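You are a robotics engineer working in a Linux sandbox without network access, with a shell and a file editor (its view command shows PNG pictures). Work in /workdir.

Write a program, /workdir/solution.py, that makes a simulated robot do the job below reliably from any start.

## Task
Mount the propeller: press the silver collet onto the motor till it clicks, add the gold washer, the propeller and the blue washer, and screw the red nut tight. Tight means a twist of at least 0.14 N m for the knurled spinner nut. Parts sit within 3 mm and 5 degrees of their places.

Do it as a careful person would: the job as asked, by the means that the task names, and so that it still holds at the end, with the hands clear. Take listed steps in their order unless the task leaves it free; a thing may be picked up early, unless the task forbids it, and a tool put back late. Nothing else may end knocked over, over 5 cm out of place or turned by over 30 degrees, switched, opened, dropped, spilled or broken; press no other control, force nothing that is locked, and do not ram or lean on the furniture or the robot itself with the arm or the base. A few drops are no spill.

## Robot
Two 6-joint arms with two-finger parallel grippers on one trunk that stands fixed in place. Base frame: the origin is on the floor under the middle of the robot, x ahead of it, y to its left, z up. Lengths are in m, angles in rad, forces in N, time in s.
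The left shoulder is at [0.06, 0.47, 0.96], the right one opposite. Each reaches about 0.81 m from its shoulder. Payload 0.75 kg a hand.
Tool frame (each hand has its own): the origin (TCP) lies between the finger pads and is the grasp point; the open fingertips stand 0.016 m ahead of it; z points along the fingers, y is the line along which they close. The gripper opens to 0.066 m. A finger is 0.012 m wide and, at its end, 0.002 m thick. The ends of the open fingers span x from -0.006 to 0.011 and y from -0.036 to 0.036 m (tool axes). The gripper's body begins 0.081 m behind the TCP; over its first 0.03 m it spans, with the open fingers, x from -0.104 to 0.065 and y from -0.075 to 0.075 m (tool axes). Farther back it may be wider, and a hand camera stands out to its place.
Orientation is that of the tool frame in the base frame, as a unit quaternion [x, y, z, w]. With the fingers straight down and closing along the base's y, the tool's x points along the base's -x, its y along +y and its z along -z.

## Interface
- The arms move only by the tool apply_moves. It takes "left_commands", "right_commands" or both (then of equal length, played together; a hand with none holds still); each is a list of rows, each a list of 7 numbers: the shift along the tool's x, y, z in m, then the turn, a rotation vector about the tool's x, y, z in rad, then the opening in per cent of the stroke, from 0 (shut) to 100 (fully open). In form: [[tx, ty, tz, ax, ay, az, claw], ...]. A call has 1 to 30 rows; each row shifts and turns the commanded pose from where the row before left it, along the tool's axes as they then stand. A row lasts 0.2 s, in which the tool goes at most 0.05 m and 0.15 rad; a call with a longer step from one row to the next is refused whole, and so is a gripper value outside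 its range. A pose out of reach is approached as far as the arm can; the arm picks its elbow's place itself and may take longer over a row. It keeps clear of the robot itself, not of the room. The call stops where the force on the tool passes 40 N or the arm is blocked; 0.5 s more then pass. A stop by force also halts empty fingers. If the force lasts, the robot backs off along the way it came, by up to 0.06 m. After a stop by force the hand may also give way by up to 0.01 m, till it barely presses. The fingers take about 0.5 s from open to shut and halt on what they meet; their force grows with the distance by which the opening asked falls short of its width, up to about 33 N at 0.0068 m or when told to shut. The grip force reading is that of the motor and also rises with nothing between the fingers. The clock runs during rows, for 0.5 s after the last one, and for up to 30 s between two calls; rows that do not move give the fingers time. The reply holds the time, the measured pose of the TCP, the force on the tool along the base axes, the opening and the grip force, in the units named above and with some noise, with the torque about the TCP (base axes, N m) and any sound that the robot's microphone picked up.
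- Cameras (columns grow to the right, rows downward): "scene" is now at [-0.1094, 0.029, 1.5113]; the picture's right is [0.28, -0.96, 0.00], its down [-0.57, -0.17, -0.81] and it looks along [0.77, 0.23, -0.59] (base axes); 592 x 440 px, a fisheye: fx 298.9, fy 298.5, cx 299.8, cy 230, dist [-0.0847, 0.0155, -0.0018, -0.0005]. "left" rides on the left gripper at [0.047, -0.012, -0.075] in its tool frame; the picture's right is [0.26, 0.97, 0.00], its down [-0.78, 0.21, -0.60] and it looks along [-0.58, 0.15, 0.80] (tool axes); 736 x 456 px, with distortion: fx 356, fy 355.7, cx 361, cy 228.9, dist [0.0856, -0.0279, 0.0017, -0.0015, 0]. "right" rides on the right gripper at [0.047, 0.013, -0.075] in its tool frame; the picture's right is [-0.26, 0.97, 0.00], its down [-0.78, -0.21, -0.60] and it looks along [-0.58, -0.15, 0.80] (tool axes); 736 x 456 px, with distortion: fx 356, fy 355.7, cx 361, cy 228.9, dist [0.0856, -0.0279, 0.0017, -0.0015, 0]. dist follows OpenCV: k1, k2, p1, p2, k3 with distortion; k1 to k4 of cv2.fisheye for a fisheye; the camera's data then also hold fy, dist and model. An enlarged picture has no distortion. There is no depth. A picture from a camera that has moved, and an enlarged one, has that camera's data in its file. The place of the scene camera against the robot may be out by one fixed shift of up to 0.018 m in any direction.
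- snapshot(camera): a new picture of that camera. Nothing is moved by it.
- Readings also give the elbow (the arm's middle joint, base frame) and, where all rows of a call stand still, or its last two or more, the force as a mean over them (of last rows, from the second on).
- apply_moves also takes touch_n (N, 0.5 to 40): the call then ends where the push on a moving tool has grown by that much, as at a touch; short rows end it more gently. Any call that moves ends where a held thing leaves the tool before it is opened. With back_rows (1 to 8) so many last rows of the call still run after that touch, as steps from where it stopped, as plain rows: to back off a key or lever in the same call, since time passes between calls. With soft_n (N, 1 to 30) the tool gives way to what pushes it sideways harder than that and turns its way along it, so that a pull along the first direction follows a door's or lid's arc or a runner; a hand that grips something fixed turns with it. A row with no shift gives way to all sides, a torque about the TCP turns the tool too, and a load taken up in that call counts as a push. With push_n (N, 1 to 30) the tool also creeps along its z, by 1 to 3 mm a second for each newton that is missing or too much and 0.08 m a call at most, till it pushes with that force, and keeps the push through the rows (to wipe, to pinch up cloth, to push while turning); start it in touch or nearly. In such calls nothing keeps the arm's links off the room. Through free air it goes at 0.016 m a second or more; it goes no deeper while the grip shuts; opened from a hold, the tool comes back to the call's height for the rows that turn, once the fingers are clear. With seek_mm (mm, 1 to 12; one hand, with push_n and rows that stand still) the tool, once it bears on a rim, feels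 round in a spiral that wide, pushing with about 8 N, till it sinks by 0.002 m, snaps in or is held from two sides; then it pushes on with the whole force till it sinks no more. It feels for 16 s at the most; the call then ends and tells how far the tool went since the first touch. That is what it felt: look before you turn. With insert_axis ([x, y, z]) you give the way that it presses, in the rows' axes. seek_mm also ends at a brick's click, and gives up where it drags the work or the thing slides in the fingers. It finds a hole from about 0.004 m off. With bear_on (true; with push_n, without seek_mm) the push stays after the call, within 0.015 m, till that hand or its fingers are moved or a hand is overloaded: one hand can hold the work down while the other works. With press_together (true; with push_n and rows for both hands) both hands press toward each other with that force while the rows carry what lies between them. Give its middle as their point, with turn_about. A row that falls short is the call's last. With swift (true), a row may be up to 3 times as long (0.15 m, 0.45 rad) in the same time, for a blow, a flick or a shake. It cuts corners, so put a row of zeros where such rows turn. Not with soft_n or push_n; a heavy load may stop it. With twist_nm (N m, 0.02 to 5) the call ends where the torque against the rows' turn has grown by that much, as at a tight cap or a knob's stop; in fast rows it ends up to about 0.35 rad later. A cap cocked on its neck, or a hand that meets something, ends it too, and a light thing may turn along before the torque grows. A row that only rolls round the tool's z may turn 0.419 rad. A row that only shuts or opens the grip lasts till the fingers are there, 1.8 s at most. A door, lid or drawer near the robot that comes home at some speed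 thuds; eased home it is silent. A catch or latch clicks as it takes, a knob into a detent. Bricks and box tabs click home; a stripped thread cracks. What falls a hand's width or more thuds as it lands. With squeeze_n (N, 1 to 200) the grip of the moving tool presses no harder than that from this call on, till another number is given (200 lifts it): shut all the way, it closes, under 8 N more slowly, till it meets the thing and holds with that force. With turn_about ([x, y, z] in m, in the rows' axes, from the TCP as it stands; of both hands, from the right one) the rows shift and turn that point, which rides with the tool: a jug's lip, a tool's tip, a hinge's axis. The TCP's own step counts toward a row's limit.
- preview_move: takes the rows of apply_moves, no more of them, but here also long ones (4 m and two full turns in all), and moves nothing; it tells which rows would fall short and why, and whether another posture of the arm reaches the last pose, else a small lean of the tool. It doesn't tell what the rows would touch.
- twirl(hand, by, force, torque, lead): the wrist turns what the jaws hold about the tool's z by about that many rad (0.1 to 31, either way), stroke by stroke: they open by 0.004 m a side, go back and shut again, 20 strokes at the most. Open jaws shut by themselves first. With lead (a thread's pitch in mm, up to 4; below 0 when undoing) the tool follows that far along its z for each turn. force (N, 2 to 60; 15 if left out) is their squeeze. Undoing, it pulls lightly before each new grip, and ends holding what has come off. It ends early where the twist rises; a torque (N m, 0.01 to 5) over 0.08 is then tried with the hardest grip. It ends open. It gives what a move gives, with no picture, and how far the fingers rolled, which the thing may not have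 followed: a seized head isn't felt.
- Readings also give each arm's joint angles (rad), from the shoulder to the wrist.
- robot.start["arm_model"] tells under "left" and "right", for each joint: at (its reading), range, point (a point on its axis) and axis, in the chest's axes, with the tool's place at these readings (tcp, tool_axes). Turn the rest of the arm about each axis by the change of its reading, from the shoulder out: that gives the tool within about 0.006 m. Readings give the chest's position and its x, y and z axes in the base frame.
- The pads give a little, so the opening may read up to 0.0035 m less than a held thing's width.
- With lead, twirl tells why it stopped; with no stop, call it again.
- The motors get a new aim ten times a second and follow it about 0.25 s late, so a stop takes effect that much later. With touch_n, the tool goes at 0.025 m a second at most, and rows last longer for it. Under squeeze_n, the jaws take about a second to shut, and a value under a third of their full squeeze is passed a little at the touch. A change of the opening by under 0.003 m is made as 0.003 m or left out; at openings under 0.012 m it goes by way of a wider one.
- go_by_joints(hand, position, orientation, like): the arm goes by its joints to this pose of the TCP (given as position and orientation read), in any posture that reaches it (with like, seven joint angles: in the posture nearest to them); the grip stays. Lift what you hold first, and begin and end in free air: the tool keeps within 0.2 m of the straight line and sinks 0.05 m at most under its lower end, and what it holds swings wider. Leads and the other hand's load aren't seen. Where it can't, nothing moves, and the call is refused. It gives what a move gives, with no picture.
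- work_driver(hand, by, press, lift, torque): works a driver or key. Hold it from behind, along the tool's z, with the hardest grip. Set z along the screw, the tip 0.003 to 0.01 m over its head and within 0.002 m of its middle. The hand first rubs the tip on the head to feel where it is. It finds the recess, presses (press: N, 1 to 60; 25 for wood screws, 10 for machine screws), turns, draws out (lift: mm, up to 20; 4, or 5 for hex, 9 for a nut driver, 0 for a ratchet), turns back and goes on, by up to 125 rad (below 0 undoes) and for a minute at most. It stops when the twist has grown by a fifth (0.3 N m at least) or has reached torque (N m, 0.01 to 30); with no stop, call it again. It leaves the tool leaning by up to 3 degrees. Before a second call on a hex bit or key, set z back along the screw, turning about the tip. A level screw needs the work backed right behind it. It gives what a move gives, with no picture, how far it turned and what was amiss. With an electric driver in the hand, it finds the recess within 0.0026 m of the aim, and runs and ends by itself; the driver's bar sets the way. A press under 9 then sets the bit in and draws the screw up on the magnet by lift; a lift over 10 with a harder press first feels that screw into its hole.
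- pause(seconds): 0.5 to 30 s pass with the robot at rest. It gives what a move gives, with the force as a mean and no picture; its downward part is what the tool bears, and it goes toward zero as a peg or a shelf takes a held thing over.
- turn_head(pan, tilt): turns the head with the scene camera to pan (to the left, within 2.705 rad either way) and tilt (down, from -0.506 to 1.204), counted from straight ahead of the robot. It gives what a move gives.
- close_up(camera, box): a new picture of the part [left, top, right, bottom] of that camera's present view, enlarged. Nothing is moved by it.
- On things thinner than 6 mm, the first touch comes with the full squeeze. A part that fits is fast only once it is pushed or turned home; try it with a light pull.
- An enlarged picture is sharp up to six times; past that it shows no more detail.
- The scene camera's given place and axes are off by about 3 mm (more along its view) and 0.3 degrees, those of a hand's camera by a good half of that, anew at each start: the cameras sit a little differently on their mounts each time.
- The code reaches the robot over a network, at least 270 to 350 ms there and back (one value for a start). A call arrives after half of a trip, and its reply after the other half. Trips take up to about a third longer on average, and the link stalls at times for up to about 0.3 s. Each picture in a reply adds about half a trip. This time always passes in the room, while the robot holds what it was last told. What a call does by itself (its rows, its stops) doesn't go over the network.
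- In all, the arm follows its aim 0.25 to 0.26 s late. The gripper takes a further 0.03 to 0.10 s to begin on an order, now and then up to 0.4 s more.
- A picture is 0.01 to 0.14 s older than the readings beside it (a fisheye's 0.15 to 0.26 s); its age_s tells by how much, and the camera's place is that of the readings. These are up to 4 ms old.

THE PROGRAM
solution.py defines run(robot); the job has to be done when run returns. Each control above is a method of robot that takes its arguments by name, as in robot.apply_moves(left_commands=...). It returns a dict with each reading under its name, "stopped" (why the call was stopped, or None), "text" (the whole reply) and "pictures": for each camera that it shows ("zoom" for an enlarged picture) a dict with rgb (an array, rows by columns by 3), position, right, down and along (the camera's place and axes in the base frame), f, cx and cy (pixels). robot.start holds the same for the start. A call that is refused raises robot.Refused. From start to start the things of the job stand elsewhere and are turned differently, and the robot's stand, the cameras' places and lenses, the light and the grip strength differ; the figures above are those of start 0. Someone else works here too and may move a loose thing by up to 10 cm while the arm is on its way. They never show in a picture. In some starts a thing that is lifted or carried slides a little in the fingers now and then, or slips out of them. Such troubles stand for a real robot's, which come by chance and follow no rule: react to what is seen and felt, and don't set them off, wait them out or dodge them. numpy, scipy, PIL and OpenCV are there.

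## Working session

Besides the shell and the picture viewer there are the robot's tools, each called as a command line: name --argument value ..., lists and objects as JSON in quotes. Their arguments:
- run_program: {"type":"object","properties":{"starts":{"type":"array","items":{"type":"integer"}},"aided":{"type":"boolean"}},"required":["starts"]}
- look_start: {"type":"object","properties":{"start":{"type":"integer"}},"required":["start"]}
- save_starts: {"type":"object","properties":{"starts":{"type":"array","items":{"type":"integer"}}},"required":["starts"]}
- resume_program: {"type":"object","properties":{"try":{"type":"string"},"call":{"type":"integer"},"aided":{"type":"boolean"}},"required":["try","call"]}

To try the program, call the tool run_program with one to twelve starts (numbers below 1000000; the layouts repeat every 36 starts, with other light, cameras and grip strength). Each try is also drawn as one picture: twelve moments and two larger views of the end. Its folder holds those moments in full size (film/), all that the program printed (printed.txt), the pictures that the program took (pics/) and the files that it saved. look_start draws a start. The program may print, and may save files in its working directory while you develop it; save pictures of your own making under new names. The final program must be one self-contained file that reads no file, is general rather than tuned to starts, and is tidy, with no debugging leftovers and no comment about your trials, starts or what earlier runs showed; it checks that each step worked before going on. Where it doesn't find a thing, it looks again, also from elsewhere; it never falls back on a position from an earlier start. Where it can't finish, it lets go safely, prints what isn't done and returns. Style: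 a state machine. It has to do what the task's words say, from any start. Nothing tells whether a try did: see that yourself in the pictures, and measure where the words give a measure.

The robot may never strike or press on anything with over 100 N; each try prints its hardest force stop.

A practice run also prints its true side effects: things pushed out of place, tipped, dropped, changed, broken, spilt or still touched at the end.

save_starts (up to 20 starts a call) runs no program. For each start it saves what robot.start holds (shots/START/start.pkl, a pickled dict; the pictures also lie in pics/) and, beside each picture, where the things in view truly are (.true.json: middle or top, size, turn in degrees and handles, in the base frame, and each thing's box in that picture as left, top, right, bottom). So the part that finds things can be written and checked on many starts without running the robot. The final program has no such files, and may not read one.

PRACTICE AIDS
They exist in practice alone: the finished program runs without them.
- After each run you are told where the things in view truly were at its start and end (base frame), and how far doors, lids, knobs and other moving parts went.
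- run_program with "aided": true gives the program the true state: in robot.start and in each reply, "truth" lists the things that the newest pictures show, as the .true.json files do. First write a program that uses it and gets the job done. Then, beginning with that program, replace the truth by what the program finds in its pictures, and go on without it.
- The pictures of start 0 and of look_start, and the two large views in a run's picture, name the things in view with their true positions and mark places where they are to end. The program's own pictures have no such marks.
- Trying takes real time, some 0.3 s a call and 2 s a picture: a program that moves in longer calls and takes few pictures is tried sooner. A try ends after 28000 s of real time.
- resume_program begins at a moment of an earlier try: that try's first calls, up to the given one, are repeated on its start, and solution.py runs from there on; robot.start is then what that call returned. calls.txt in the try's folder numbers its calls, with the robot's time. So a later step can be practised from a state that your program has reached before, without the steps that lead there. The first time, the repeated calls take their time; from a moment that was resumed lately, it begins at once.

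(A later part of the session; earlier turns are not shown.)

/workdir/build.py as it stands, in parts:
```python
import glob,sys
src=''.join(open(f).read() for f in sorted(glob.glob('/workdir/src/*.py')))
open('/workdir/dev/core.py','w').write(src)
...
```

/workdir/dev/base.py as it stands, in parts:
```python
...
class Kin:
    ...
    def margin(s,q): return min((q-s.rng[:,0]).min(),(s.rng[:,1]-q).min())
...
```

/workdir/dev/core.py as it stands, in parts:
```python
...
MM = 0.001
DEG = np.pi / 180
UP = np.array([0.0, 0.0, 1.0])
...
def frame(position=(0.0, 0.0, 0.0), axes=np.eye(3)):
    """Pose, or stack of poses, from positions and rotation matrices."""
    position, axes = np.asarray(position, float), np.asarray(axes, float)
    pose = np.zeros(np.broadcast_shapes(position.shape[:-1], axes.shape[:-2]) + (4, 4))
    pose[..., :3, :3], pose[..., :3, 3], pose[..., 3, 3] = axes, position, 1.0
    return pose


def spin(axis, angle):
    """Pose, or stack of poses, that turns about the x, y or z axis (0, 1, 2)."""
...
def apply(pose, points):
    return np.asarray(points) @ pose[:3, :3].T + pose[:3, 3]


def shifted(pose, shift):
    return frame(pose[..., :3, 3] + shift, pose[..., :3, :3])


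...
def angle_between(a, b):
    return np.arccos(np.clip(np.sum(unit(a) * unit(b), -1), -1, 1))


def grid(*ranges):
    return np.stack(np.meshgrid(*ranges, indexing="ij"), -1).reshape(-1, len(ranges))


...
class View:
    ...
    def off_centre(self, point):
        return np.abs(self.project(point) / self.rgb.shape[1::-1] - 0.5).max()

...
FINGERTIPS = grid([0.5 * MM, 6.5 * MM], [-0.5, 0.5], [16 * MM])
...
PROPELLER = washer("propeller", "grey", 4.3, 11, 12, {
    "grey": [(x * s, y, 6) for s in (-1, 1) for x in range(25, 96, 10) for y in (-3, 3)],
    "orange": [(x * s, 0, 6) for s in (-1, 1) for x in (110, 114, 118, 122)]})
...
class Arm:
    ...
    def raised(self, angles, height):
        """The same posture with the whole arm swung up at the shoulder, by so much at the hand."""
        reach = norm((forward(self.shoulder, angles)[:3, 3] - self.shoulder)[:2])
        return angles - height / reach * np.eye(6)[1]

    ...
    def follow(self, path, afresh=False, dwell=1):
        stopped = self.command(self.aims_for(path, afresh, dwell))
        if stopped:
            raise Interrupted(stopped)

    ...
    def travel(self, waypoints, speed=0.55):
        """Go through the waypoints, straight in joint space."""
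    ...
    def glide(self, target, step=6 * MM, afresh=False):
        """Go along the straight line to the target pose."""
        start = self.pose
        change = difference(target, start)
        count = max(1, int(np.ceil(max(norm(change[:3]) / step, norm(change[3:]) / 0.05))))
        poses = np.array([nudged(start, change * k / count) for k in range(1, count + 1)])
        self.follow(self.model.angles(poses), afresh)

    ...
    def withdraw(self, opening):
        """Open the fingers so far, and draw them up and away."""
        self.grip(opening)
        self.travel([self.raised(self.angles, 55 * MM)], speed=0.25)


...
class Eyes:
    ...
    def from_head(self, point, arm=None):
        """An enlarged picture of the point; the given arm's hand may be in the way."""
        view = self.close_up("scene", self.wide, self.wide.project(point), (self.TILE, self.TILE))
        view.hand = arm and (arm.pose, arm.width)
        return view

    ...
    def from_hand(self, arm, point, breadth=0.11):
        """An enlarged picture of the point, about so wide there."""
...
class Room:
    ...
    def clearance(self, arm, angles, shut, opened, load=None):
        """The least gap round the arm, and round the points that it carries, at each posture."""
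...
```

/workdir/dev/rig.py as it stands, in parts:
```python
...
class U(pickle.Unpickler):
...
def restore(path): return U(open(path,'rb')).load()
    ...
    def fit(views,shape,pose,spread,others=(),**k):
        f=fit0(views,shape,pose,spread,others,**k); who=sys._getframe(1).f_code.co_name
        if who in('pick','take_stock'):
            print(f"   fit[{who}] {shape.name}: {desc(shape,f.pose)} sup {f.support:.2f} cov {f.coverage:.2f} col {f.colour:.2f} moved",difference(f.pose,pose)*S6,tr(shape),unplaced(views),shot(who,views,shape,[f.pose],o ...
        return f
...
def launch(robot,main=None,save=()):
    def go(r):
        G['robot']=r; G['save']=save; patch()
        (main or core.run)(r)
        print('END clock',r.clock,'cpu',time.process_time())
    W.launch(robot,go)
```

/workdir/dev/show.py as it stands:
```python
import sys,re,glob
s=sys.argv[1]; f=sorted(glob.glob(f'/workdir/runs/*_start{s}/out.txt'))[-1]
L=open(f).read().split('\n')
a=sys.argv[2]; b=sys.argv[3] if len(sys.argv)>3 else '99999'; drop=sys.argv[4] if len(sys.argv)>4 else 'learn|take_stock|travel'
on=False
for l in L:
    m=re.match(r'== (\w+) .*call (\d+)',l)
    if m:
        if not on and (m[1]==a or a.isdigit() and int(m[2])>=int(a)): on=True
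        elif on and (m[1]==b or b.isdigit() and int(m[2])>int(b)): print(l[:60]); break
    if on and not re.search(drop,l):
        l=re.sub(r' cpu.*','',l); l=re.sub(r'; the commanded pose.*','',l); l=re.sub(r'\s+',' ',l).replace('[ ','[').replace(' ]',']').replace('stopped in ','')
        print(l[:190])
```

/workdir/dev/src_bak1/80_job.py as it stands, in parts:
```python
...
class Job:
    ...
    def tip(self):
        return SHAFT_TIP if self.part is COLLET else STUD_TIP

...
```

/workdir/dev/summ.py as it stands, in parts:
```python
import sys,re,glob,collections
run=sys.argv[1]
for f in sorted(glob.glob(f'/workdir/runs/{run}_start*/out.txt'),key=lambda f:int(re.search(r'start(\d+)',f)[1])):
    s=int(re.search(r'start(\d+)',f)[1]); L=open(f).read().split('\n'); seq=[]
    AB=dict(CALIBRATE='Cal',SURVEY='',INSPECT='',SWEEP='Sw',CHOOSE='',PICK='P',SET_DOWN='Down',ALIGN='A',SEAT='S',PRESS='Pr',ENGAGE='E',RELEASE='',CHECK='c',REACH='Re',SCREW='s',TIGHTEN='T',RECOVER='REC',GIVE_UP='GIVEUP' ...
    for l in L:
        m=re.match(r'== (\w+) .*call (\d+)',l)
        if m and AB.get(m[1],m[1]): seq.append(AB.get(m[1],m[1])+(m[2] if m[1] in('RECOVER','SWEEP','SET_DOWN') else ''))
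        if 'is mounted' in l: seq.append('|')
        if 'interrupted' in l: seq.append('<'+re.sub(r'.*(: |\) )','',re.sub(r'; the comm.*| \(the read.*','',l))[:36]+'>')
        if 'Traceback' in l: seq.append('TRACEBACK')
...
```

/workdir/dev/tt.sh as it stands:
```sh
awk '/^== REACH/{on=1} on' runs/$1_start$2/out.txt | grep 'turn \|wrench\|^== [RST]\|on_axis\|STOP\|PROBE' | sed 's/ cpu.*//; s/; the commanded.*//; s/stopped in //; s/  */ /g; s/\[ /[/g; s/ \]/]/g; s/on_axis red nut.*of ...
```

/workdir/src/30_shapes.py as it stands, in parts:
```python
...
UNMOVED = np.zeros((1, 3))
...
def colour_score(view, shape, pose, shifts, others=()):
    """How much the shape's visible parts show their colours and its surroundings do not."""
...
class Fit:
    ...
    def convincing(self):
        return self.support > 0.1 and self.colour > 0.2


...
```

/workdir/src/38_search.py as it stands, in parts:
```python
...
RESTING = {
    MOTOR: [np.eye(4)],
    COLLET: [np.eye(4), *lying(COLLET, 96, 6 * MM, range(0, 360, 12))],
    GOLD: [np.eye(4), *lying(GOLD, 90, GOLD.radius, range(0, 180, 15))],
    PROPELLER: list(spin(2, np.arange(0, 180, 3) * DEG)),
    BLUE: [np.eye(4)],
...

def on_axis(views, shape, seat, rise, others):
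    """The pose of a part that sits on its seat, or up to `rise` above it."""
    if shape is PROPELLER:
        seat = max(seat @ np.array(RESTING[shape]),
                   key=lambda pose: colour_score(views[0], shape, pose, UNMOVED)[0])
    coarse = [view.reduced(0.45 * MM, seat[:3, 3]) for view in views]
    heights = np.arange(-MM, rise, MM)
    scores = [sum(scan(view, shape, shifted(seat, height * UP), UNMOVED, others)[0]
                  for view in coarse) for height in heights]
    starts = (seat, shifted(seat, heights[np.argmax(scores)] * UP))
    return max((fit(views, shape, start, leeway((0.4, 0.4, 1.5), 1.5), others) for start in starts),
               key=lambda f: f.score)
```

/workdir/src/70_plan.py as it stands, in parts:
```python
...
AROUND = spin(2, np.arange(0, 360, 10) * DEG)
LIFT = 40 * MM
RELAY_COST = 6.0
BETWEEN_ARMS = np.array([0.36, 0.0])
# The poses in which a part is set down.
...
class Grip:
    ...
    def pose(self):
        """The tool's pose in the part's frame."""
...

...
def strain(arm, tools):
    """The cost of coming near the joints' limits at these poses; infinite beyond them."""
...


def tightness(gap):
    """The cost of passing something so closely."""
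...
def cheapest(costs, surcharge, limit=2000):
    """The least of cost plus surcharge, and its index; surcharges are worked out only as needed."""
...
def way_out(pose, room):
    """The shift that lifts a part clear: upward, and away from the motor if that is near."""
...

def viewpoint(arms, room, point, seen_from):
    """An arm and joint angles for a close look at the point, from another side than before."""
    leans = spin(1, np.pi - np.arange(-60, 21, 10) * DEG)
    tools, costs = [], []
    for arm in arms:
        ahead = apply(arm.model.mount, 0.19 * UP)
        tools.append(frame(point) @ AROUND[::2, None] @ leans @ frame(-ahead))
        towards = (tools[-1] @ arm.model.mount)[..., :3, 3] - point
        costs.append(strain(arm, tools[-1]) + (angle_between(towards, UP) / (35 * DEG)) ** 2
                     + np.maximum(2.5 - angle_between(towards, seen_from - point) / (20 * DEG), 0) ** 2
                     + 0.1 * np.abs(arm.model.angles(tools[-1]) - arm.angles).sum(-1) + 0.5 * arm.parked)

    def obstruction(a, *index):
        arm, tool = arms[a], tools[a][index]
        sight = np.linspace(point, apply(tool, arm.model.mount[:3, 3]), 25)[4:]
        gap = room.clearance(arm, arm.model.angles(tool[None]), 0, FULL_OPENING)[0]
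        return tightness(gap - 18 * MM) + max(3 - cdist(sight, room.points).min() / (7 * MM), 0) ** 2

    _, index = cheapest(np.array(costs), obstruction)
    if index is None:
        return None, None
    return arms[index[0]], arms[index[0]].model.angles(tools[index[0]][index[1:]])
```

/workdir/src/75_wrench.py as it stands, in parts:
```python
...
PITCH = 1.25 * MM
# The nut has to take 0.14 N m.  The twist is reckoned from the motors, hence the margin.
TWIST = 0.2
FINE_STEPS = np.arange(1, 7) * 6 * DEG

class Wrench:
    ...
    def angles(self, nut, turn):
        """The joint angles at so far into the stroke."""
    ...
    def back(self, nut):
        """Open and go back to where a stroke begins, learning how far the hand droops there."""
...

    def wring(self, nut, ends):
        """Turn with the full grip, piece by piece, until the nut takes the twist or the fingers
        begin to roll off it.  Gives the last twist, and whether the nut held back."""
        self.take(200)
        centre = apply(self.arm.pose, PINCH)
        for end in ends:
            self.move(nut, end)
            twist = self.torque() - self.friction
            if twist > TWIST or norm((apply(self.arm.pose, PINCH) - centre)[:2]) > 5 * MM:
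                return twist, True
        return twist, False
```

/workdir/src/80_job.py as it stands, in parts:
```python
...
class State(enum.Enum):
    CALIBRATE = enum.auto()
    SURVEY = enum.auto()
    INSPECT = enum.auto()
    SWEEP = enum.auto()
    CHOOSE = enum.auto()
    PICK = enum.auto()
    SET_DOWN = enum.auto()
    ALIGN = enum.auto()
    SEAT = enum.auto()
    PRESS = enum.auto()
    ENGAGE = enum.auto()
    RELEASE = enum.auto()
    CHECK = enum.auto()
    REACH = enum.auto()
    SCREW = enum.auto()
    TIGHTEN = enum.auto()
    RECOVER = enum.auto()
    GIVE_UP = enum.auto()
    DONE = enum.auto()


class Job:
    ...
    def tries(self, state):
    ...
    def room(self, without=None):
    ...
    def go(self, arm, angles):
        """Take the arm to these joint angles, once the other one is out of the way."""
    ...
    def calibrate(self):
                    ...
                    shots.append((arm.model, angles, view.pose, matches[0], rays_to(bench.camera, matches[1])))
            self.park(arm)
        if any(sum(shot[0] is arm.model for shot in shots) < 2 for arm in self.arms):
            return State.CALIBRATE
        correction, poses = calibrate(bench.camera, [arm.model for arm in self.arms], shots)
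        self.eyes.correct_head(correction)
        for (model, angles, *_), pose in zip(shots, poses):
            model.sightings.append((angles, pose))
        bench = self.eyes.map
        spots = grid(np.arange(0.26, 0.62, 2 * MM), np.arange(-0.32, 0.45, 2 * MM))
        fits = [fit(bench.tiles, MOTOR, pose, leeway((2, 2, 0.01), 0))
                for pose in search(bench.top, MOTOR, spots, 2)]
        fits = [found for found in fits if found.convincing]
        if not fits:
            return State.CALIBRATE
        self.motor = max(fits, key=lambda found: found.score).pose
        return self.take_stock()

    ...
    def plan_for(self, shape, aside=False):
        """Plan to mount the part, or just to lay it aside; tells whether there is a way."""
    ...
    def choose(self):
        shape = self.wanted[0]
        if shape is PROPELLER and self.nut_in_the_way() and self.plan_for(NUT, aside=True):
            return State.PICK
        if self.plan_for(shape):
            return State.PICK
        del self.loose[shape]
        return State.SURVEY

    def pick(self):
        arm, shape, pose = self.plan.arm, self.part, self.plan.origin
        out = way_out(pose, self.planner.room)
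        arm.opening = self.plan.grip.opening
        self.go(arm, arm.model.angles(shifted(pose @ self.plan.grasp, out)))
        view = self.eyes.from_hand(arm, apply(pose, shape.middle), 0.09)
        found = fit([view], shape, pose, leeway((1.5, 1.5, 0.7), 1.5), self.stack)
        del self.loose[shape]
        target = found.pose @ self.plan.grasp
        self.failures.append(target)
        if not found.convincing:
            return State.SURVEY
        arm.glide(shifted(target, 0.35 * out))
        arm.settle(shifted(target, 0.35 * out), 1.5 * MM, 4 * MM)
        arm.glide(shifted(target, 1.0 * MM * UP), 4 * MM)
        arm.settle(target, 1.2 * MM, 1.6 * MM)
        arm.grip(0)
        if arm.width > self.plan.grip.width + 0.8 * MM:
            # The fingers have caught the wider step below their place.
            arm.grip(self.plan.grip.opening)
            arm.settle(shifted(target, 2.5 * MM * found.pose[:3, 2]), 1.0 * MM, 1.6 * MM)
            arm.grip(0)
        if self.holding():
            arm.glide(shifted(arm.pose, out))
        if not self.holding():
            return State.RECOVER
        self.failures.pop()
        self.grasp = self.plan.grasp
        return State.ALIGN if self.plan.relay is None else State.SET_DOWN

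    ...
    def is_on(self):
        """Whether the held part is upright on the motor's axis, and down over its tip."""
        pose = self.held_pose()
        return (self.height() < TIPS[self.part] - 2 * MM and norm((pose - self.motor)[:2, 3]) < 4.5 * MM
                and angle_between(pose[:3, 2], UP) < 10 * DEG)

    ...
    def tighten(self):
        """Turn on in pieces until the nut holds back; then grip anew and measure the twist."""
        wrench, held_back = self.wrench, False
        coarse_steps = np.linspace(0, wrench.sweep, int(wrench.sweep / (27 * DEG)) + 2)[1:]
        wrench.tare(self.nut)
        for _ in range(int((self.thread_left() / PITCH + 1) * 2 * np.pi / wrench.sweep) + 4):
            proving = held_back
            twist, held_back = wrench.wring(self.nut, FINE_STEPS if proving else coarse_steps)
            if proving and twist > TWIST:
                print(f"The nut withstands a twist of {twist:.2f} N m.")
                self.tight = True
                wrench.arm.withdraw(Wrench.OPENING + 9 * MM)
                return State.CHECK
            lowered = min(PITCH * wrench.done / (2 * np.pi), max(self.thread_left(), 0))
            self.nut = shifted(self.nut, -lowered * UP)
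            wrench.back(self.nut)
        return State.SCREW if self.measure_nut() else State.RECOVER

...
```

```bash
cd /workdir; for s in 192 194 199 201; do echo "--- $s"; python3 dev/show.py $s 0 99999 'learn|travel|glide|SURVEY|INSPECT|take_stock|tri |plan|CHOOSE|PICK|grip|push|RELEASE|CHECK|turn|open|fit\[|PRESS|SET_DOWN' | awk '/== SEAT/{n++} {print}' | grep -v "STOP row 2 (.* hand): it sank and bears" | cut -c1-175 | grep -A9 -B1 -E "== SEAT (blue|gold|red)" | head -60; done | head -150
```

```text
--- 192
 in_fingers gold washer: 504.1 103.9 180.7 tilt 0.8@-75 sup 0.45 cov 1.00 col 1.00 moved(tool) [1.5 1.9 0.4 -0.3 -0.6 -0.2] T[505 106 181 t1 y-135.0] f010
== SEAT gold washer call 100 clock 281
 [101] settle x0 left [0.3 -0.3 -4. 0. 0.1 0.] F [6.8 -3.1 1.] Tq [0.07, 0.12, -0.08] w 26.4 | held [-0.3 0.3 161.] tilt 0.1
 [102] seek 11s F [0.6 0.2 0.8] Tq [0.04, -0.03, 0.04] w 26.4 | held [-0.9 -1.7 107.1] tilt 2.7
 in_fingers gold washer: 503.9 103.0 114.2 tilt 2.3@137 sup 0.40 cov 1.00 col 0.99 moved(tool) [0.2 -0. -0.5 -0.1 -0.5 -0.1] T[505 105 114 t3 y-134.0] f011
 on_axis gold washer: 503.8 102.7 114.3 tilt 0.6@-88 sup 0.30 cov 1.00 col 0.96 off seat [0. -0. 0.3] T[505 105 114 t0 y-134.0] f012
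The gold washer is mounted.
 [124] settle x0 left [-0.6 0.9 1. -0.3 -0.4 -0.1] F [0.1 -1.4 0.6] Tq [0.05, 0.13, 0.11] w 34.3 
 [125] settle x0 left [0.1 0. 0.4 0.2 0.2 0.4] F [-0.3 -0.6 1.5] Tq [0.1, 0.06, 0.07] w 34.3 
== ALIGN propeller call 127 clock 342
 in_fingers propeller: 502.2 103.7 173.2 tilt 2.5@163 sup 0.47 cov 0.98 col 0.62 moved(tool) [-1.3 2.7 1.9 -0.9 2.7 -0.6] T[502 107 177 t1 y-180.0] f014
--
 in_fingers blue washer: 502.5 104.5 178.7 tilt 1.7@151 sup 0.45 cov 1.00 col 0.96 moved(tool) [1.6 1.7 0. 0.8 0.8 0.8] T[503 107 179 t3 y-164.0] f018
== SEAT blue washer call 166 clock 436
 [167] settle x0 left [-0.4 -0.8 2.7 -0.4 -0. 0.] F [-2.5 1.5 -0.4] Tq [-0.03, 0.0, -0.02] w 22.9 | held [0.4 0.9 154.2] tilt 0.4
 [168] seek 13s F [-0.6 1.1 0.6] Tq [0.03, -0.09, 0.05] w 22.4 | held [-1. -1.8 141.8] tilt 1.1
 in_fingers blue washer: 503.8 103.0 145.7 tilt 12.1@78 sup 0.43 cov 1.00 col 0.81 moved(tool) [1.5 0.3 -1.2 -0.8 11.2 -0.4] T[505 105 146 t16 y-174.0] f019
== ALIGN blue washer call 173 clock 461
 in_fingers blue washer: 505.4 106.2 176.0 tilt 3.1@65 sup 0.46 cov 1.00 col 1.00 moved(tool) [0. -0.2 0.2 -1.3 2.8 -0.9] T[506 108 176 t4 y-162.0] f020
== SEAT blue washer call 177 clock 465
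 [180] settle x2 left [0.5 -0.4 2.3 -0.4 -0.1 -0.1] F [1.5 -1. -2.4] Tq [0.02, 0.08, -0.02] w 22.4 | held [-0.5 0.5 154.7] tilt 0.4
 [181] seek 15s F [-3.3 2.5 3.4] Tq [-0.05, -0.04, 0.03] w 22.4 | held [-0.5 -2.1 138.7] tilt 2.1
 in_fingers blue washer: 504.5 103.0 142.6 tilt 3.3@104 sup 0.42 cov 1.00 col 1.00 moved(tool) [0.3 0.1 -1.4 -0.7 1.8 -0.5] T[505 105 143 t7 y-164.0] f021
 [187] seek 18s F [-13.1 10.2 9.8] Tq [-0.04, -0.01, -0.02] w 22.4 | held [-0.3 -1.1 137.4] tilt 1.1
 [190] seek 18s F [14.1 -12.1 9.4] Tq [-0.01, -0.03, 0.03] w 22.4 | held [-2. -0.1 137.5] tilt 2.0
 on_axis blue washer: 503.8 102.8 135.0 tilt 1.0@-13 sup 0.28 cov 1.00 col 0.86 off seat [0. 0. 0.] T[505 105 135 t0 y-171.0] f022
The blue washer is mounted.
 [210] settle x1 left [0.1 1.2 -0.8 0.7 -0.2 -0.1] F [-0.5 -1.2 -0.3] Tq [0.05, -0.08, 0.05] w 41.6 
 [211] settle x0 left [-0.3 -0.3 -1.4 0.1 -0.3 0.3] F [1.2 2.4 1.7] Tq [-0.12, 0.04, -0.1] w 41.6 
--
 in_fingers red nut: 502.3 104.1 189.7 tilt 1.3@140 sup 0.40 cov 1.00 col 0.72 moved(tool) [0.2 1.8 1. -0.6 1. -0.7] T[504 106 188 t1 y168.0] f027
== SEAT red nut call 252 clock 691
 [254] settle x1 left [0.4 0.7 4.7 -0.5 -0.6 0.] F [0.1 0.6 1.2] Tq [-0.08, -0.03, -0.08] w 28.6 | held [-0.5 -0.6 152.2] tilt 0.8
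 [255] seek 15s F [2.7 -2.3 -0.8] Tq [0.01, 0.11, 0.04] w 28.6 | held [0.3 -3. 146.8] tilt 1.2
== ENGAGE red nut call 255 clock 713
 on_axis red nut: 503.8 102.6 165.2 tilt 0.7@-167 sup 0.30 cov 1.00 col 0.89 off seat [0.2 -0.1 8.3] T[505 105 165 t0 y128.0] f028
== REACH red nut call 262 clock 734
 [265] settle x0 left [1. -1.6 1. -0.4 -0.4 -0.2] F [-1.9 1.8 -0.2] Tq [0.02, 0.0, 0.05] w 50.6 
 on_axis red nut: 503.7 102.8 165.4 tilt 0.2@156 sup 0.41 cov 1.00 col 0.79 off seat [0. 0. 8.5] T[505 105 165 t0 y128.0] f029
 wrench left sweep 130 lean 30
== SCREW red nut call 268 clock 747
--- 194
 in_fingers gold washer: 449.3 -148.3 176.0 tilt 0.6@46 sup 0.44 cov 1.00 col 0.83 moved(tool) [0.4 -0. -0.4 0.1 0.2 0.1] T[454 -145 177 t0 y-85.0] f012
== SEAT gold washer call 125 clock 344
 [126] settle x0 left [-0.6 0.1 -0.7 -0.1 -0.1 -0.] F [1.9 -0.7 1.1] Tq [-0.07, 0.09, 0.12] w 26.8 | held [0.6 -0.1 157.7] tilt 0.1
 [127] seek 20s F [6.1 0.6 8.] Tq [0.15, 0.07, 0.11] w 26.4 | held [-0.5 -4.2 118.6] tilt 1.9
 in_fingers gold washer: 448.9 -149.7 126.1 tilt 1.0@-142 sup 0.40 cov 1.00 col 0.97 moved(tool) [1.1 -0.1 -0. -0.3 -1.2 -0.3] T[454 -147 127 t2 y-82.0] f013
 [133] seek 4s F [-3.2 -1.1 0.6] Tq [0.01, -0.12, -0.13] w 26.4 | held [0.8 -1.2 106.4] tilt 0.4
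 on_axis gold washer: 449.4 -147.6 114.5 tilt 0.7@161 sup 0.32 cov 1.00 col 0.85 off seat [0.2 0.3 0.4] T[455 -145 114 t0 y-80.0] f014
The gold washer is mounted.
 [168] settle x0 left [0.2 0.4 1.7 0.3 -0.2 0.3] F [1. 0.6 2.6] Tq [-0.15, 0.06, 0.08] w 34.0 
 [174] settle x5 left [-0.8 0.4 0.3 -0. 0.1 0.3] F [-1.4 -1.3 -2.8] Tq [0.07, -0.04, -0.01] w 34.0 
== ALIGN propeller call 176 clock 467
--
 in_fingers blue washer: 448.6 -149.2 172.4 tilt 1.2@-125 sup 0.51 cov 1.00 col 1.00 moved(tool) [-0.7 -0. -0.1 -0.4 1.2 -0.3] T[454 -146 174 t3 y-66.0] f022
== SEAT blue washer call 211 clock 548
 [213] settle x1 left [0.3 -0.1 0. 0.2 -0.1 -0.] F [1.4 0.5 1.1] Tq [-0.08, 0.08, 0.03] w 22.4 | held [-0.3 0.1 156.9] tilt 0.2
 [214] seek 9s F [-1.4 -1. 0.9] Tq [0.08, -0.06, -0.03] w 22.4 | held [-0. -0.8 131.2] tilt 0.9
 in_fingers blue washer: 449.6 -148.1 135.4 tilt 10.1@76 sup 0.45 cov 1.00 col 1.00 moved(tool) [-0. 0.1 -1.8 -0.5 -10.9 -0.4] T[455 -145 136 t6 y-65.0] f023
== ALIGN blue washer call 219 clock 571
 in_fingers blue washer: 449.1 -146.6 174.3 tilt 4.9@-114 sup 0.51 cov 1.00 col 0.88 moved(tool) [-0.2 -0.1 0.7 -0.1 5. -0.3] T[454 -144 175 t4 y-65.0] f024
== SEAT blue washer call 223 clock 575
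 [225] settle x1 left [-0.6 0.2 -0.6 -0. 0.1 0.1] F [-1.9 -1.3 -0.4] Tq [-0.08, 0.1, 0.11] w 22.4 | held [0.6 -0.2 157.7] tilt 0.1
 [226] seek 13s F [-0.2 -0.5 0.4] Tq [0.04, -0.01, 0.0] w 22.4 | held [6.7 8.1 143.2] tilt 1.8
== ALIGN blue washer call 228 clock 598
 in_fingers blue washer: 448.2 -146.8 175.2 tilt 30.9@69 sup 0.43 cov 0.95 col 0.85 moved(tool) [0.4 0.2 -2.7 0.4 -30.8 0.6] T[453 -144 176 t29 y-61.0] f025
== ALIGN blue washer call 232 clock 602
 in_fingers blue washer: 447.0 -146.1 171.1 tilt 1.6@66 sup 0.38 cov 0.98 col 0.85 moved(tool) [-0.5 -0. 0.4 0.3 -0.7 0.9] T[452 -143 172 t2 y-25.0] f026
== SEAT blue washer call 236 clock 611
 [239] settle x2 left [-0.5 0.3 0.4 -0.1 -0. 0.3] F [-0.9 0.1 -0.1] Tq [-0.02, 0.05, 0.13] w 22.4 | held [0.5 -0.2 156.6] tilt 0.1
 [240] seek 8s F [-1.5 -1.2 0.5] Tq [-0.11, -0.01, -0.11] w 22.4 | held [0.3 -1.6 132.3] tilt 1.4
 in_fingers blue washer: 449.5 -148.2 136.5 tilt 0.9@-104 sup 0.39 cov 1.00 col 0.86 moved(tool) [0. -0.1 0.1 0.1 -0.1 0.4] T[455 -145 137 t4 y-25.0] f027
 on_axis blue washer: 449.4 -147.5 135.2 tilt 0.1@-104 sup 0.29 cov 1.00 col 0.89 off seat [0.2 0.4 0.] T[455 -145 135 t0 y-25.0] f028
The blue washer is mounted.
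 [262] settle x0 left [0.3 -0.2 3.4 0.2 -0.5 -0.1] F [0.5 0.4 1.4] Tq [0.03, 0.07, 0.01] w 42.2 
 [263] settle x0 left [0.3 0.1 0.2 0.3 -0. -0.] F [2.2 0.6 1.4] Tq [-0.03, 0.15, -0.05] w 42.2 
 in_fingers red nut: 339.8 -88.0 53.4 tilt 107.6@-144 sup 0.42 cov 1.00 col 1.00 moved(tool) [-0.3 0.4 -1. 0.1 -3.6 -0.2] T[345 -85 53 t107 y82.0] f030
 [347] settle x0 left [-0.4 0.7 -1. -0.1 -0.2 0.5] F [1.8 1.2 2.3] Tq [-0.13, 0.02, -0.03] w 42.0 
--
 in_fingers red nut: 449.2 -145.8 191.4 tilt 1.0@147 sup 0.33 cov 1.00 col 0.89 moved(tool) [-0.1 -0.1 1.1 -0.2 -0.6 -0.3] T[454 -143 191 t1 y132.0] f040
== SEAT red nut call 414 clock 1094
 [420] settle x5 left [-0.9 -0.5 -9.6 0.2 0.5 -0.9] F [-6. -2.4 -1.2] Tq [-0.05, 0.07, 0.13] w 28.8 | held [0.9 0.4 166.6] tilt 0.5
 [421] seek 11s F [-4.7 -0.1 -4.2] Tq [0.05, 0.02, 0.02] w 28.8 | held [1.1 -1.4 145.3] tilt 1.4
== ENGAGE red nut call 421 clock 1117
 on_axis red nut: 449.3 -147.8 165.2 tilt 0.8@172 sup 0.25 cov 1.00 col 0.86 off seat [0.3 -0. 8.] T[455 -145 165 t0 y57.0] f041
== REACH red nut call 428 clock 1138
 [432] settle x1 left [-0.2 -0.4 -1.5 -0.3 0.3 -0.1] F [-5.3 -4. -2.3] Tq [-0.03, 0.11, 0.04] w 49.8 
 on_axis red nut: 449.4 -148.3 165.7 tilt 0.6@175 sup 0.34 cov 1.00 col 0.94 off seat [0.3 -0.5 8.5] T[455 -145 165 t0 y57.0] f042
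 wrench right sweep 320 lean 0
== SCREW red nut call 435 clock 1155
--- 199
 in_fingers gold washer: 402.8 58.4 176.8 tilt 0.3@-116 sup 0.41 cov 1.00 col 1.00 moved(tool) [0.4 -1.5 -1.3 -0. -0.3 -0.] T[404 54 176 t0 y95.0] f014
== SEAT gold washer call 139 clock 370
 [140] settle x0 left [0.2 -0.6 -0.4 -0.1 0.2 0.] F [5.2 -4.6 1.1] Tq [0.13, 0.06, -0.07] w 27.1 | held [-0.2 0.6 157.4] tilt 0.3
 [141] seek 21s F [4.4 -4.2 8.6] Tq [0.01, 0.18, -0.12] w 26.7 | held [1.6 0.8 107.8] tilt 2.3
 in_fingers gold washer: 404.2 59.2 114.3 tilt 1.2@172 sup 0.36 cov 0.99 col 1.00 moved(tool) [-0.1 0.2 -0. -0.7 -1.7 -0.5] T[405 55 114 t1 y97.0] f015
 on_axis gold washer: 403.9 59.1 114.7 tilt 0.7@165 sup 0.29 cov 1.00 col 0.86 off seat [0.1 0.1 0.7] T[405 55 114 t0 y97.0] f016
The gold washer is mounted.
 [163] settle x0 left [0.7 -0.2 -0.5 0.2 -0.3 -0.] F [1.4 -1.9 1.4] Tq [0.12, 0.13, 0.06] w 33.7 
 [164] settle x0 left [-0.3 1.1 -0.5 -0.3 0.1 0.3] F [0.3 -1.3 1.8] Tq [0.06, 0.07, 0.09] w 33.7 
== ALIGN propeller call 166 clock 438
 in_fingers propeller: 405.2 56.1 173.5 tilt 1.2@133 sup 0.48 cov 1.00 col 0.61 moved(tool) [0.3 -0.6 4.5 -0.7 1.1 -0.5] T[405 53 177 t1 y0.0] f018
--
 in_fingers blue washer: 403.1 58.3 176.0 tilt 1.1@-106 sup 0.44 cov 1.00 col 1.00 moved(tool) [-0.2 -1.4 -1.7 0.1 -0.7 0.1] T[404 54 176 t1 y-167.0] f022
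== SEAT blue washer call 205 clock 533
 [209] settle x3 left [0.4 0.9 2.2 -0.2 -0.3 0.3] F [2.5 -1.8 1.7] Tq [0.11, 0.09, -0.06] w 22.4 | held [-0.5 -0.8 154.8] tilt 0.4
 [210] seek 15s F [-0.6 1.2 2.4] Tq [0.06, 0.02, -0.04] w 22.4 | held [1. 1.1 136.4] tilt 0.8
 in_fingers blue washer: 403.9 58.6 138.3 tilt 0.6@79 sup 0.38 cov 1.00 col 1.00 moved(tool) [-0.4 -0.1 0.1 -0.5 -0.1 -0.3] T[405 55 140 t7 y-165.0] f023
 on_axis blue washer: 403.9 59.4 135.4 tilt 0.7@16 sup 0.29 cov 1.00 col 0.90 off seat [-0. 0.5 0.7] T[405 55 135 t0 y-163.0] f024
The blue washer is mounted.
 [233] settle x1 left [0.6 1.1 0.4 0.1 -0. -0.2] F [3.1 -4.2 -0.8] Tq [0.09, 0.06, -0.05] w 41.6 
 [234] settle x0 left [-0.7 0.9 -1.3 -0.1 0.2 0.] F [0.6 -0.2 1.9] Tq [0.1, 0.04, -0.08] w 41.6 
== ALIGN red nut call 236 clock 604
 in_fingers red nut: 402.1 57.1 196.9 tilt 6.5@-69 sup 0.33 cov 1.00 col 0.96 moved(tool) [1.4 -1.3 -4.8 -0.2 -7. -0.3] T[403 53 196 t6 y96.0] f025
== SEAT red nut call 242 clock 620
 [246] settle x3 left [0. 0.2 1.1 -0.2 -0.2 -0.3] F [-1.5 0.5 0.3] Tq [0.04, 0.0, -0.17] w 28.4 | held [-0. -0.2 155.9] tilt 0.3
 [247] seek 18s F [3.5 -1.8 6.7] Tq [0.01, 0.03, -0.15] w 28.4 | held [10.1 -6.1 150.4] tilt 1.2
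== ALIGN red nut call 249 clock 650
 in_fingers red nut: 403.6 57.7 190.9 tilt 0.7@-65 sup 0.32 cov 1.00 col 0.87 moved(tool) [0.3 -0. -0. -0.1 -0.7 -0.1] T[404 53 190 t1 y97.0] f026
== SEAT red nut call 253 clock 653
 [256] settle x2 left [-0.3 -0.3 0.6 -0.2 -0.2 -0.4] F [-3.1 2.9 0.1] Tq [-0.04, 0.02, -0.12] w 28.4 | held [0.3 0.3 156.4] tilt 0.3
 [257] seek 18s F [6.5 -4.5 6.9] Tq [0.01, 0.03, -0.07] w 28.4 | held [10.4 -6.5 150.4] tilt 1.6
== ALIGN red nut call 259 clock 681
 in_fingers red nut: 402.8 57.0 189.0 tilt 1.2@-90 sup 0.31 cov 1.00 col 0.98 moved(tool) [0.2 -0.1 -0.3 0.2 -1. 0.4] T[404 53 188 t2 y96.0] f027
== SEAT red nut call 263 clock 684
 [264] settle x0 left [0.4 -0.1 0.2 -0.1 0.2 0.] F [-0.4 0.6 1.5] Tq [0.01, 0.0, -0.03] w 28.4 | held [-0.3 0.2 156.8] tilt 0.3
 [265] seek 11s F [3.6 -4.9 -3.6] Tq [-0.02, -0.05, 0.03] w 28.4 | held [0.6 2.5 146.4] tilt 0.9
== ENGAGE red nut call 265 clock 700
 on_axis red nut: 404.0 58.7 165.3 tilt 0.6@-117 sup 0.22 cov 1.00 col 0.92 off seat [0.2 -0. 7.9] T[405 55 165 t0 y22.0] f028
== REACH red nut call 271 clock 717
 [275] settle x1 left [0.5 -0.6 1.9 -0.2 -0.2 -0.1] F [-0.1 -0.6 2.3] Tq [0.09, 0.04, 0.02] w 50.2 
 on_axis red nut: 403.6 58.9 165.9 tilt 0.1@-75 sup 0.36 cov 1.00 col 0.79 off seat [-0.3 -0. 8.5] T[405 55 165 t0 y22.0] f029
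 wrench left sweep 170 lean 20
== SCREW red nut call 278 clock 731
--- 201
 in_fingers gold washer: 454.1 -47.8 177.9 tilt 1.2@40 sup 0.47 cov 1.00 col 0.94 moved(tool) [2.3 -0.2 -1. 0.8 -0.4 0.4] T[452 -42 178 t1 y-151.0] f011
== SEAT gold washer call 120 clock 326
 [121] settle x0 left [-0. -0.4 3. 0.3 -0.4 -0.] F [7. 5.5 1.3] Tq [-0.04, 0.06, 0.06] w 26.9 | held [-0.1 0.3 153.9] tilt 0.5
 [122] seek 8s F [-1.5 -0.5 0.6] Tq [0.04, -0.12, -0.08] w 26.5 | held [0.4 1. 113.7] tilt 1.4
 in_fingers gold washer: 456.7 -49.7 120.8 tilt 11.9@98 sup 0.42 cov 1.00 col 0.94 moved(tool) [-1.8 0. -2.1 -0.6 -12.8 -0.6] T[455 -44 121 t11 y-158.0] f012
== ALIGN gold washer call 127 clock 346
 in_fingers gold washer: 456.9 -50.0 180.6 tilt 0.8@-135 sup 0.46 cov 1.00 col 0.95 moved(tool) [-0.2 0.1 0.5 -0.1 0.6 -0.1] T[455 -44 181 t1 y-158.0] f013
== SEAT gold washer call 131 clock 350
 [132] settle x0 left [0.5 0.3 -0.6 0.2 -0.1 -0.] F [0. 0.3 2.8] Tq [-0.03, 0.12, 0.08] w 26.5 | held [-0.5 -0.3 157.5] tilt 0.2
 [133] seek 6s F [-1. -1.9 0.] Tq [0.03, -0.09, -0.07] w 26.2 | held [0.3 -0.6 106.8] tilt 0.8
 in_fingers gold washer: 456.8 -50.3 114.0 tilt 3.7@89 sup 0.39 cov 0.99 col 0.98 moved(tool) [-0.2 -0. -0.8 0.1 -4.4 0.1] T[455 -45 114 t3 y-160.0] f014
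 on_axis gold washer: 455.9 -50.7 114.2 tilt 0.7@-171 sup 0.32 cov 1.00 col 0.87 off seat [0.1 -0.1 0.1] T[455 -45 114 t0 y-160.0] f015
The gold washer is mounted.
 [158] settle x3 left [0.5 0.1 3.9 -0.5 -0.2 0.4] F [0.3 -0.8 -3.5] Tq [-0.14, -0.03, 0.06] w 34.0 
```

```bash
cd /workdir; for s in 192 193 196 199 202; do echo "--- $s"; bash dev/tt.sh 022 $s | grep -E "wrench"; bash dev/tt.sh 022 $s | tail -13 | cut -c1-100; done
```

```text
--- 192
 wrench left sweep 130 lean 30
 [343] turn 52 off [0.3 -0.8 0.4] M 0.07 fr 0.09 w 29.3 T[158 t0 y62.0] 
 [344] turn 78 off [0.4 -0.8 0.6] M 0.05 fr 0.09 w 29.3 T[158 t0 y36.0] 
 [345] turn 104 off [0.6 -0.4 0.4] M 0.02 fr 0.09 w 29.3 T[158 t0 y10.0] 
 [346] turn 130 off [0.7 -0.4 0.1] M 0.16 fr 0.09 w 29.3 T[158 t0 y-16.0] 
 [350] turn 26 off [0.6 -1.1 -0.6] M 0.11 fr 0.09 w 28.6 T[158 t0 y-41.0] 
 [351] turn 52 off [0.7 -1. -0.7] M 0.04 fr 0.09 w 28.6 T[158 t0 y-67.0] 
 [352] turn 78 off [0.7 -1. -0.6] M 0.01 fr 0.09 w 28.6 T[158 t0 y-94.0] 
 [353] turn 104 off [0.8 -0.8 -0.9] M 0.08 fr 0.09 w 28.6 T[158 t0 y-120.0] 
 [354] turn 130 off [0.5 -0.7 -1.] M 0.15 fr 0.09 w 28.6 T[158 t0 y-146.0] 
 [358] turn 26 off [-0.3 -1. 0.2] M 0.17 fr 0.09 w 28.4 T[158 t0 y-168.0] 
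 [359] turn 52 off [0.2 -0.8 -0.1] M 0.29 fr 0.09 w 28.4 T[157 t0 y169.0] 
 [363] turn 6 off [1.3 -0.5 -0.2] M 0.38 fr 0.09 w 29.0 T[157 t0 y169.0] 
 seen [0.3 -0.1 1.] T[157 t0 y169.0] f032
--- 193
 wrench left sweep 320 lean 0
 seen [0.3 0.1 2.8] T[158 t0 y-80.0] f028
== SCREW  296 clock 782
== TIGHTEN  296 clock 782
 [304] turn 27 off [1.4 -0.3 1.2] M 0.06 fr 0.03 w 28.5 T[158 t0 y-105.0] 
 [305] turn 53 off [0.6 -0.1 1.1] M 0.05 fr 0.03 w 28.5 T[158 t0 y-131.0] 
 [306] turn 80 off [0.5 0.2 1.1] M 0.07 fr 0.03 w 28.5 T[158 t0 y-158.0] 
 [307] turn 107 off [0.4 0.4 1.] M 0.05 fr 0.03 w 28.5 T[158 t0 y176.0] 
 [308] turn 133 off [0.5 0.8 1.] M 0.02 fr 0.03 w 28.5 T[158 t0 y149.0] 
 [309] turn 160 off [0.8 1.2 0.7] M 0.03 fr 0.03 w 28.5 T[158 t0 y123.0] 
 [310] turn 187 off [1.2 1.6 0.5] M 0.26 fr 0.03 w 28.5 T[158 t0 y98.0] 
 [314] turn 6 off [0.7 2.2 0.3] M 0.18 fr 0.03 w 28.5 T[158 t0 y98.0] 
 [315] turn 12 off [0.8 2.4 0.3] M 0.28 fr 0.03 w 28.5 T[158 t0 y93.0] 
 seen [0.4 0.2 1.3] T[158 t0 y93.0] f029
--- 196
 wrench right sweep 320 lean 0
 [321] turn 267 off [0.5 0.2 0.1] M 0.09 fr -0.00 w 28.3 T[158 t0 y102.0] 
 [322] turn 293 off [0.6 0.3 -0.1] M 0.05 fr -0.00 w 28.3 T[158 t0 y75.0] 
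 [323] turn 320 off [0.8 0.1 -0.] M 0.02 fr -0.00 w 28.3 T[158 t0 y48.0] 
 [328] turn 27 off [0.5 -0.6 0.6] M 0.07 fr -0.00 w 28.6 T[158 t0 y22.0] 
 [329] turn 53 off [0.5 -0.4 0.7] M 0.05 fr -0.00 w 28.6 T[158 t0 y-4.0] 
 [330] turn 80 off [0.3 -0.2 0.6] M 0.11 fr -0.00 w 28.6 T[158 t0 y-31.0] 
 [331] turn 107 off [0.6 -0.1 0.6] M 0.03 fr -0.00 w 28.6 T[158 t0 y-57.0] 
 [332] turn 133 off [0.8 -0.4 0.3] M 0.05 fr -0.00 w 28.6 T[158 t0 y-84.0] 
 [333] turn 160 off [0.9 -0.1 0.3] M 0.07 fr -0.00 w 28.6 T[158 t0 y-111.0] 
 [334] turn 187 off [1. -0.6 0.2] M 0.04 fr -0.00 w 28.6 T[158 t0 y-138.0] 
 [335] turn 213 off [0.9 -0.5 0.2] M 0.20 fr -0.00 w 28.6 T[158 t0 y-163.0] 
 [340] turn 6 off [0.1 -0.8 1.] M 0.25 fr -0.00 w 28.8 T[158 t0 y-168.0] 
 seen [0.3 0. 1.4] T[158 t0 y-168.0] f029
--- 199
 wrench left sweep 170 lean 20
 [345] turn 24 off [-1.4 1.5 -0.3] M 0.04 fr 0.06 w 29.0 T[158 t0 y-46.0] 
 [346] turn 49 off [-1.3 1.6 -0.6] M 0.08 fr 0.06 w 29.0 T[158 t0 y-70.0] 
 [347] turn 73 off [-1.1 2.2 -0.4] M 0.06 fr 0.06 w 29.0 T[158 t0 y-94.0] 
 [348] turn 97 off [-0.9 2.4 -0.8] M 0.06 fr 0.06 w 29.0 T[158 t0 y-119.0] 
 [349] turn 121 off [-0.4 2.6 -0.7] M 0.11 fr 0.06 w 29.0 T[158 t0 y-143.0] 
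 [350] turn 146 off [-0. 2.5 -1.] M 0.06 fr 0.06 w 29.0 T[158 t0 y-168.0] 
 [351] turn 170 off [0.3 2.3 -0.9] M 0.11 fr 0.06 w 29.0 T[158 t0 y168.0] 
 [355] turn 24 off [-0.5 1.6 -0.1] M 0.07 fr 0.06 w 29.0 T[158 t0 y144.0] 
 [356] turn 49 off [-0.6 1.5 -0.1] M 0.05 fr 0.06 w 29.0 T[158 t0 y120.0] 
 [357] turn 73 off [-0.6 2. -0.3] M 0.21 fr 0.06 w 29.0 T[158 t0 y96.0] 
 [358] turn 97 off [0.5 0.4 -0.4] M 0.32 fr 0.06 w 29.0 T[158 t0 y82.0] 
 [362] turn 6 off [0.2 1.7 0.7] M 0.32 fr 0.06 w 29.0 T[157 t0 y82.0] 
 seen [0.2 -0. 0.8] T[157 t0 y83.0] f033
--- 202
 wrench left sweep 320 lean 0
 [317] turn 320 off [2.1 0.6 0.] M 0.06 fr 0.03 w 28.2 T[158 t0 y-34.0] 
 [322] turn 27 off [0.2 -0.9 0.1] M 0.08 fr 0.03 w 28.9 T[158 t0 y-60.0] 
 [323] turn 53 off [-0.8 -0.8 -0.] M 0.04 fr 0.03 w 28.9 T[158 t0 y-87.0] 
 [324] turn 80 off [-1.5 -0.4 -0.1] M 0.01 fr 0.03 w 28.9 T[158 t0 y-114.0] 
 [325] turn 107 off [-1.8 0.5 -0.3] M 0.07 fr 0.03 w 28.9 T[158 t0 y-140.0] 
 [326] turn 133 off [-1.3 1.4 -0.4] M 0.07 fr 0.03 w 28.9 T[158 t0 y-167.0] 
 [327] turn 160 off [-0.9 2.3 -0.5] M 0.04 fr 0.03 w 28.9 T[158 t0 y166.0] 
 [328] turn 187 off [-0.2 2.9 -0.6] M 0.11 fr 0.03 w 28.9 T[158 t0 y140.0] 
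 [329] turn 213 off [0.4 1.4 -0.7] M 0.24 fr 0.03 w 28.9 T[158 t0 y121.0] 
 [334] turn 6 off [0.2 1.2 -0.1] M 0.19 fr 0.03 w 28.9 T[158 t0 y121.0] 
 [335] turn 12 off [-0.1 1.9 0.4] M 0.11 fr 0.03 w 28.6 T[158 t0 y121.0] 
 [336] turn 18 off [-0.1 2.2 0.5] M 0.25 fr 0.03 w 28.2 T[158 t0 y120.0] 
 seen [0.3 0.1 1.2] T[158 t0 y120.0] f030
```

```bash
cd /workdir; python3 - <<'E'
import re
def sub(f,a,b):
    p='/workdir/src/'+f; s=open(p).read(); assert s.count(a)==1,(f,a,s.count(a)); open(p,'w').write(s.replace(a,b))
sub('30_shapes.py','''        return self.support > 0.1 and self.colour > 0.2
''','''        """Glare can wash the colours out, so a very clear outline does without them."""
        return self.support > (0.1 if self.colour > 0.2 else 0.4)
''')
sub('38_search.py','''def on_axis(views, shape, seat, rise, others):
    """The pose of a part that sits on its seat, or up to `rise` above it."""
    if shape is PROPELLER:
        seat = max(seat @ np.array(RESTING[shape]),
                   key=lambda pose: colour_score(views[0], shape, pose, UNMOVED)[0])
''','''def with_blades(view, hub):
    """The propeller's pose at this place, turned the way that the view shows its blades."""
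    return max(hub @ np.array(RESTING[PROPELLER]),
               key=lambda pose: colour_score(view, PROPELLER, pose, UNMOVED)[0])


def on_axis(views, shape, seat, rise, others):
    """The pose of a part that sits on its seat, or up to `rise` above it."""
    if shape is PROPELLER:
        seat = with_blades(views[0], seat)
''')
sub('70_plan.py','''def viewpoint(arms''','''def blade_push(arms, room, propeller, turn):
    """An arm, and the postures in which its shut fingertips push a blade round by this angle."""
    arcs = np.linspace(-0.55 * np.sign(turn), turn - 0.2 * np.sign(turn), 12) + np.array([[0], [np.pi]])
    tips = (propeller @ spin(2, arcs) @ frame((70 * MM, 0, -6 * MM)))[..., :3, 3]
    leans = np.arange(-40, 41, 10) * DEG
    hands = AROUND[::2, None] @ spin(1, np.pi - leans) @ frame(-FINGERTIPS.mean(0))
    tools = frame(tips)[:, None, None] @ hands[:, :, None]
    costs = np.array([strain(arm, tools).max(-1) for arm in arms]) + (leans / (30 * DEG)) ** 2
    _, index = cheapest(costs, lambda a, *rest: tightness(
        room.clearance(arms[a], arms[a].model.angles(tools[rest]), 0, 0).min() - 10 * MM))
    if index is None:
        return None, None
    return arms[index[0]], arms[index[0]].model.angles(tools[index[1:]])


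def viewpoint(arms''')
sub('70_plan.py','RELAY_COST = 6.0\n','RELAY_COST, SWING_COST = 6.0, 12.0\n')
sub('80_job.py','''    PICK = enum.auto()
''','''    SWING = enum.auto()
    PICK = enum.auto()
''')
sub('80_job.py','''        bench = self.eyes.map
        spots = self.motor[:2, 3] + grid(''','''        if PROPELLER in self.mounted:
            hub = self.mounted[PROPELLER]
            self.mounted[PROPELLER] = with_blades(self.eyes.from_head(hub[:3, 3]), hub)
        bench = self.eyes.map
        spots = self.motor[:2, 3] + grid(''')
sub('80_job.py','''        if self.plan_for(shape):
            return State.PICK
        del self.loose[shape]
        return State.SURVEY
''','''        self.plan_for(shape)
        if self.plan.cost > SWING_COST and PROPELLER in self.mounted and self.tries(State.SWING) < 3:
            return State.SWING
        if self.plan.arm is not None:
            return State.PICK
        del self.loose[shape]
        return State.SURVEY

    def swing(self):
        """Push the mounted propeller round, if that opens a better way to the next part."""
        propeller, least, best = self.mounted[PROPELLER], self.plan.cost - 4, None
        for turn in np.array([-50, 50, -85, 85]) * DEG:
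            self.mounted[PROPELLER] = propeller @ spin(2, turn)
            self.plan_for(self.part)
            arm, path = blade_push(self.arms, self.room(PROPELLER), propeller, turn)
            if arm and self.plan.cost < least:
                least, best = self.plan.cost, (arm, path)
        self.mounted[PROPELLER] = propeller
        if best is None:
            return State.CHOOSE
        arm, path = best
        arm.opening = 0
        self.go(arm, arm.raised(path[0], 50 * MM))
        arm.travel([path[0]], speed=0.2)
        arm.follow(path[1:])
        arm.withdraw(0)
        return State.SURVEY
''')
sub('80_job.py','''        view = self.eyes.from_hand(arm, apply(pose, shape.middle), 0.09)
        found = fit([view]''','''        view = self.eyes.from_hand(arm, middle, 0.09)
        if view.off_centre(middle) > 0.3:
            arm.glide(shifted(pose @ self.plan.grasp, 0.45 * out))
            view = self.eyes.from_hand(arm, middle, 0.09)
        found = fit([view]''')
sub('80_job.py','''        out = way_out(pose, self.planner.room)
''','''        middle, out = apply(pose, shape.middle), way_out(pose, self.planner.room)
''')
sub('80_job.py','''        """Whether the held part is upright on the motor's axis, and down over its tip."""''','''        """Whether the held part is on the motor's axis, and down over its tip."""''')
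sub('80_job.py','angle_between(pose[:3, 2], UP) < 10 * DEG)','angle_between(pose[:3, 2], UP) < 22 * DEG)')
sub('75_wrench.py','''# The nut has to take 0.14 N m.  The twist is reckoned from the motors, hence the margin.
TWIST = 0.2
''','''# The nut has to take 0.14 N m.  The twist is reckoned from the motors, hence the margins: the
# first is aimed at, and the second will do where the fingers keep slipping below that.
FULL_TWIST, FAIR_TWIST = 0.25, 0.2
''')
sub('75_wrench.py','''    def wring(self, nut, ends):
        """Turn with the full grip, piece by piece, until the nut takes the twist or the fingers
        begin to roll off it.  Gives the last twist, and whether the nut held back."""''','''    def wring(self, nut, ends, wanted):
        """Turn with the full grip, piece by piece, until the nut takes the wanted twist or the
        fingers begin to roll off it.  Gives the last twist, and whether the nut held back."""''')
sub('75_wrench.py','if twist > TWIST or','if twist > wanted or')
sub('80_job.py','''        wrench, held_back = self.wrench, False
''','''        wrench, held_back, proofs = self.wrench, False, 0
''')
sub('80_job.py','''            proving = held_back
            twist, held_back = wrench.wring(self.nut, FINE_STEPS if proving else coarse_steps)
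            if proving and twist > TWIST:
''','''            proving, proofs = held_back, proofs + held_back
            wanted = FULL_TWIST if proving and proofs < 3 and self.tries(State.TIGHTEN) == 1 else FAIR_TWIST
            twist, held_back = wrench.wring(self.nut, FINE_STEPS if proving else coarse_steps, wanted)
            if proving and twist > wanted:
''')
E
python3 build.py; grep -n "RESTING = " -A8 src/38_search.py; sed -i "s/AB=dict(/AB=dict(SWING='SWING',/" dev/summ.py
cat > solution.py <<'E'
import sys; sys.path.insert(0,'/workdir/dev')
import rig
def main(robot):
    job=rig.restore('/workdir/runs/022_start203/ck_209_CHOOSE.pkl')
    job.run(rig.State.CHOOSE)
def run(robot):
    rig.launch(robot, main)
E
```

```text
11:RESTING = {
12-    MOTOR: [np.eye(4)],
13-    COLLET: [np.eye(4), *lying(COLLET, 96, 6 * MM, range(0, 360, 12))],
14-    GOLD: [np.eye(4), *lying(GOLD, 90, GOLD.radius, range(0, 180, 15))],
15-    PROPELLER: list(spin(2, np.arange(0, 180, 3) * DEG)),
16-    BLUE: [np.eye(4)],
17-    NUT: [np.eye(4), *lying(NUT, 90, NUT.radius, range(0, 360, 12))],
18-}
19-# The same for things that lie partly or wholly on something else.
```

resume_program --try "022_start203" --call 209 --aided true

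```text
start 203: the program ran to its end; ended at 969 s after 164 calls; force stops 0; side effects: none; picture: runs/023_start203/film.png
truly, at the start (base frame, m): drive washer middle [0.512, 0.243, 0.867], turned -85.0 degrees; propeller middle [0.368, 0.329, 0.866], turned -72.0 degrees; prop washer middle [0.365, 0.019, 0.881], turned -104.0 degrees; collet middle [0.4, -0.011, 0.875], turned -39.0 degrees; knurled spinner nut middle [0.529, 0.084, 0.875], turned -126.0 degrees; peg block middle [0.397, 0.039, 0.872], turned -104.0 degrees; multimeter lead middle [0.615, 0.248, 0.868]; spare wing rib middle [0.6, 0.405, 0.862], turned -87.0 degrees; flight battery middle [0.64, 0.1, 0.876], turned -86.0 degrees
truly, at the end (base frame, m): drive washer middle [0.455, 0.155, 0.974], turned -120.0 degrees; propeller middle [0.455, 0.155, 0.987], turned 179.0 degrees; prop washer middle [0.455, 0.155, 0.995], turned 124.0 degrees; knurled spinner nut middle [0.455, 0.155, 1.017], turned 147.0 degrees
truly, parts that move: multimeter dial turns from -50 (shut) to 50 (open) degrees: -50 at the start, -50 to -50 on the way, -50 at the end; tweezers prong turns from 0 (shut) to 5 (open) degrees: -0 at the start, -0 to -0 on the way, -0 at the end
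```

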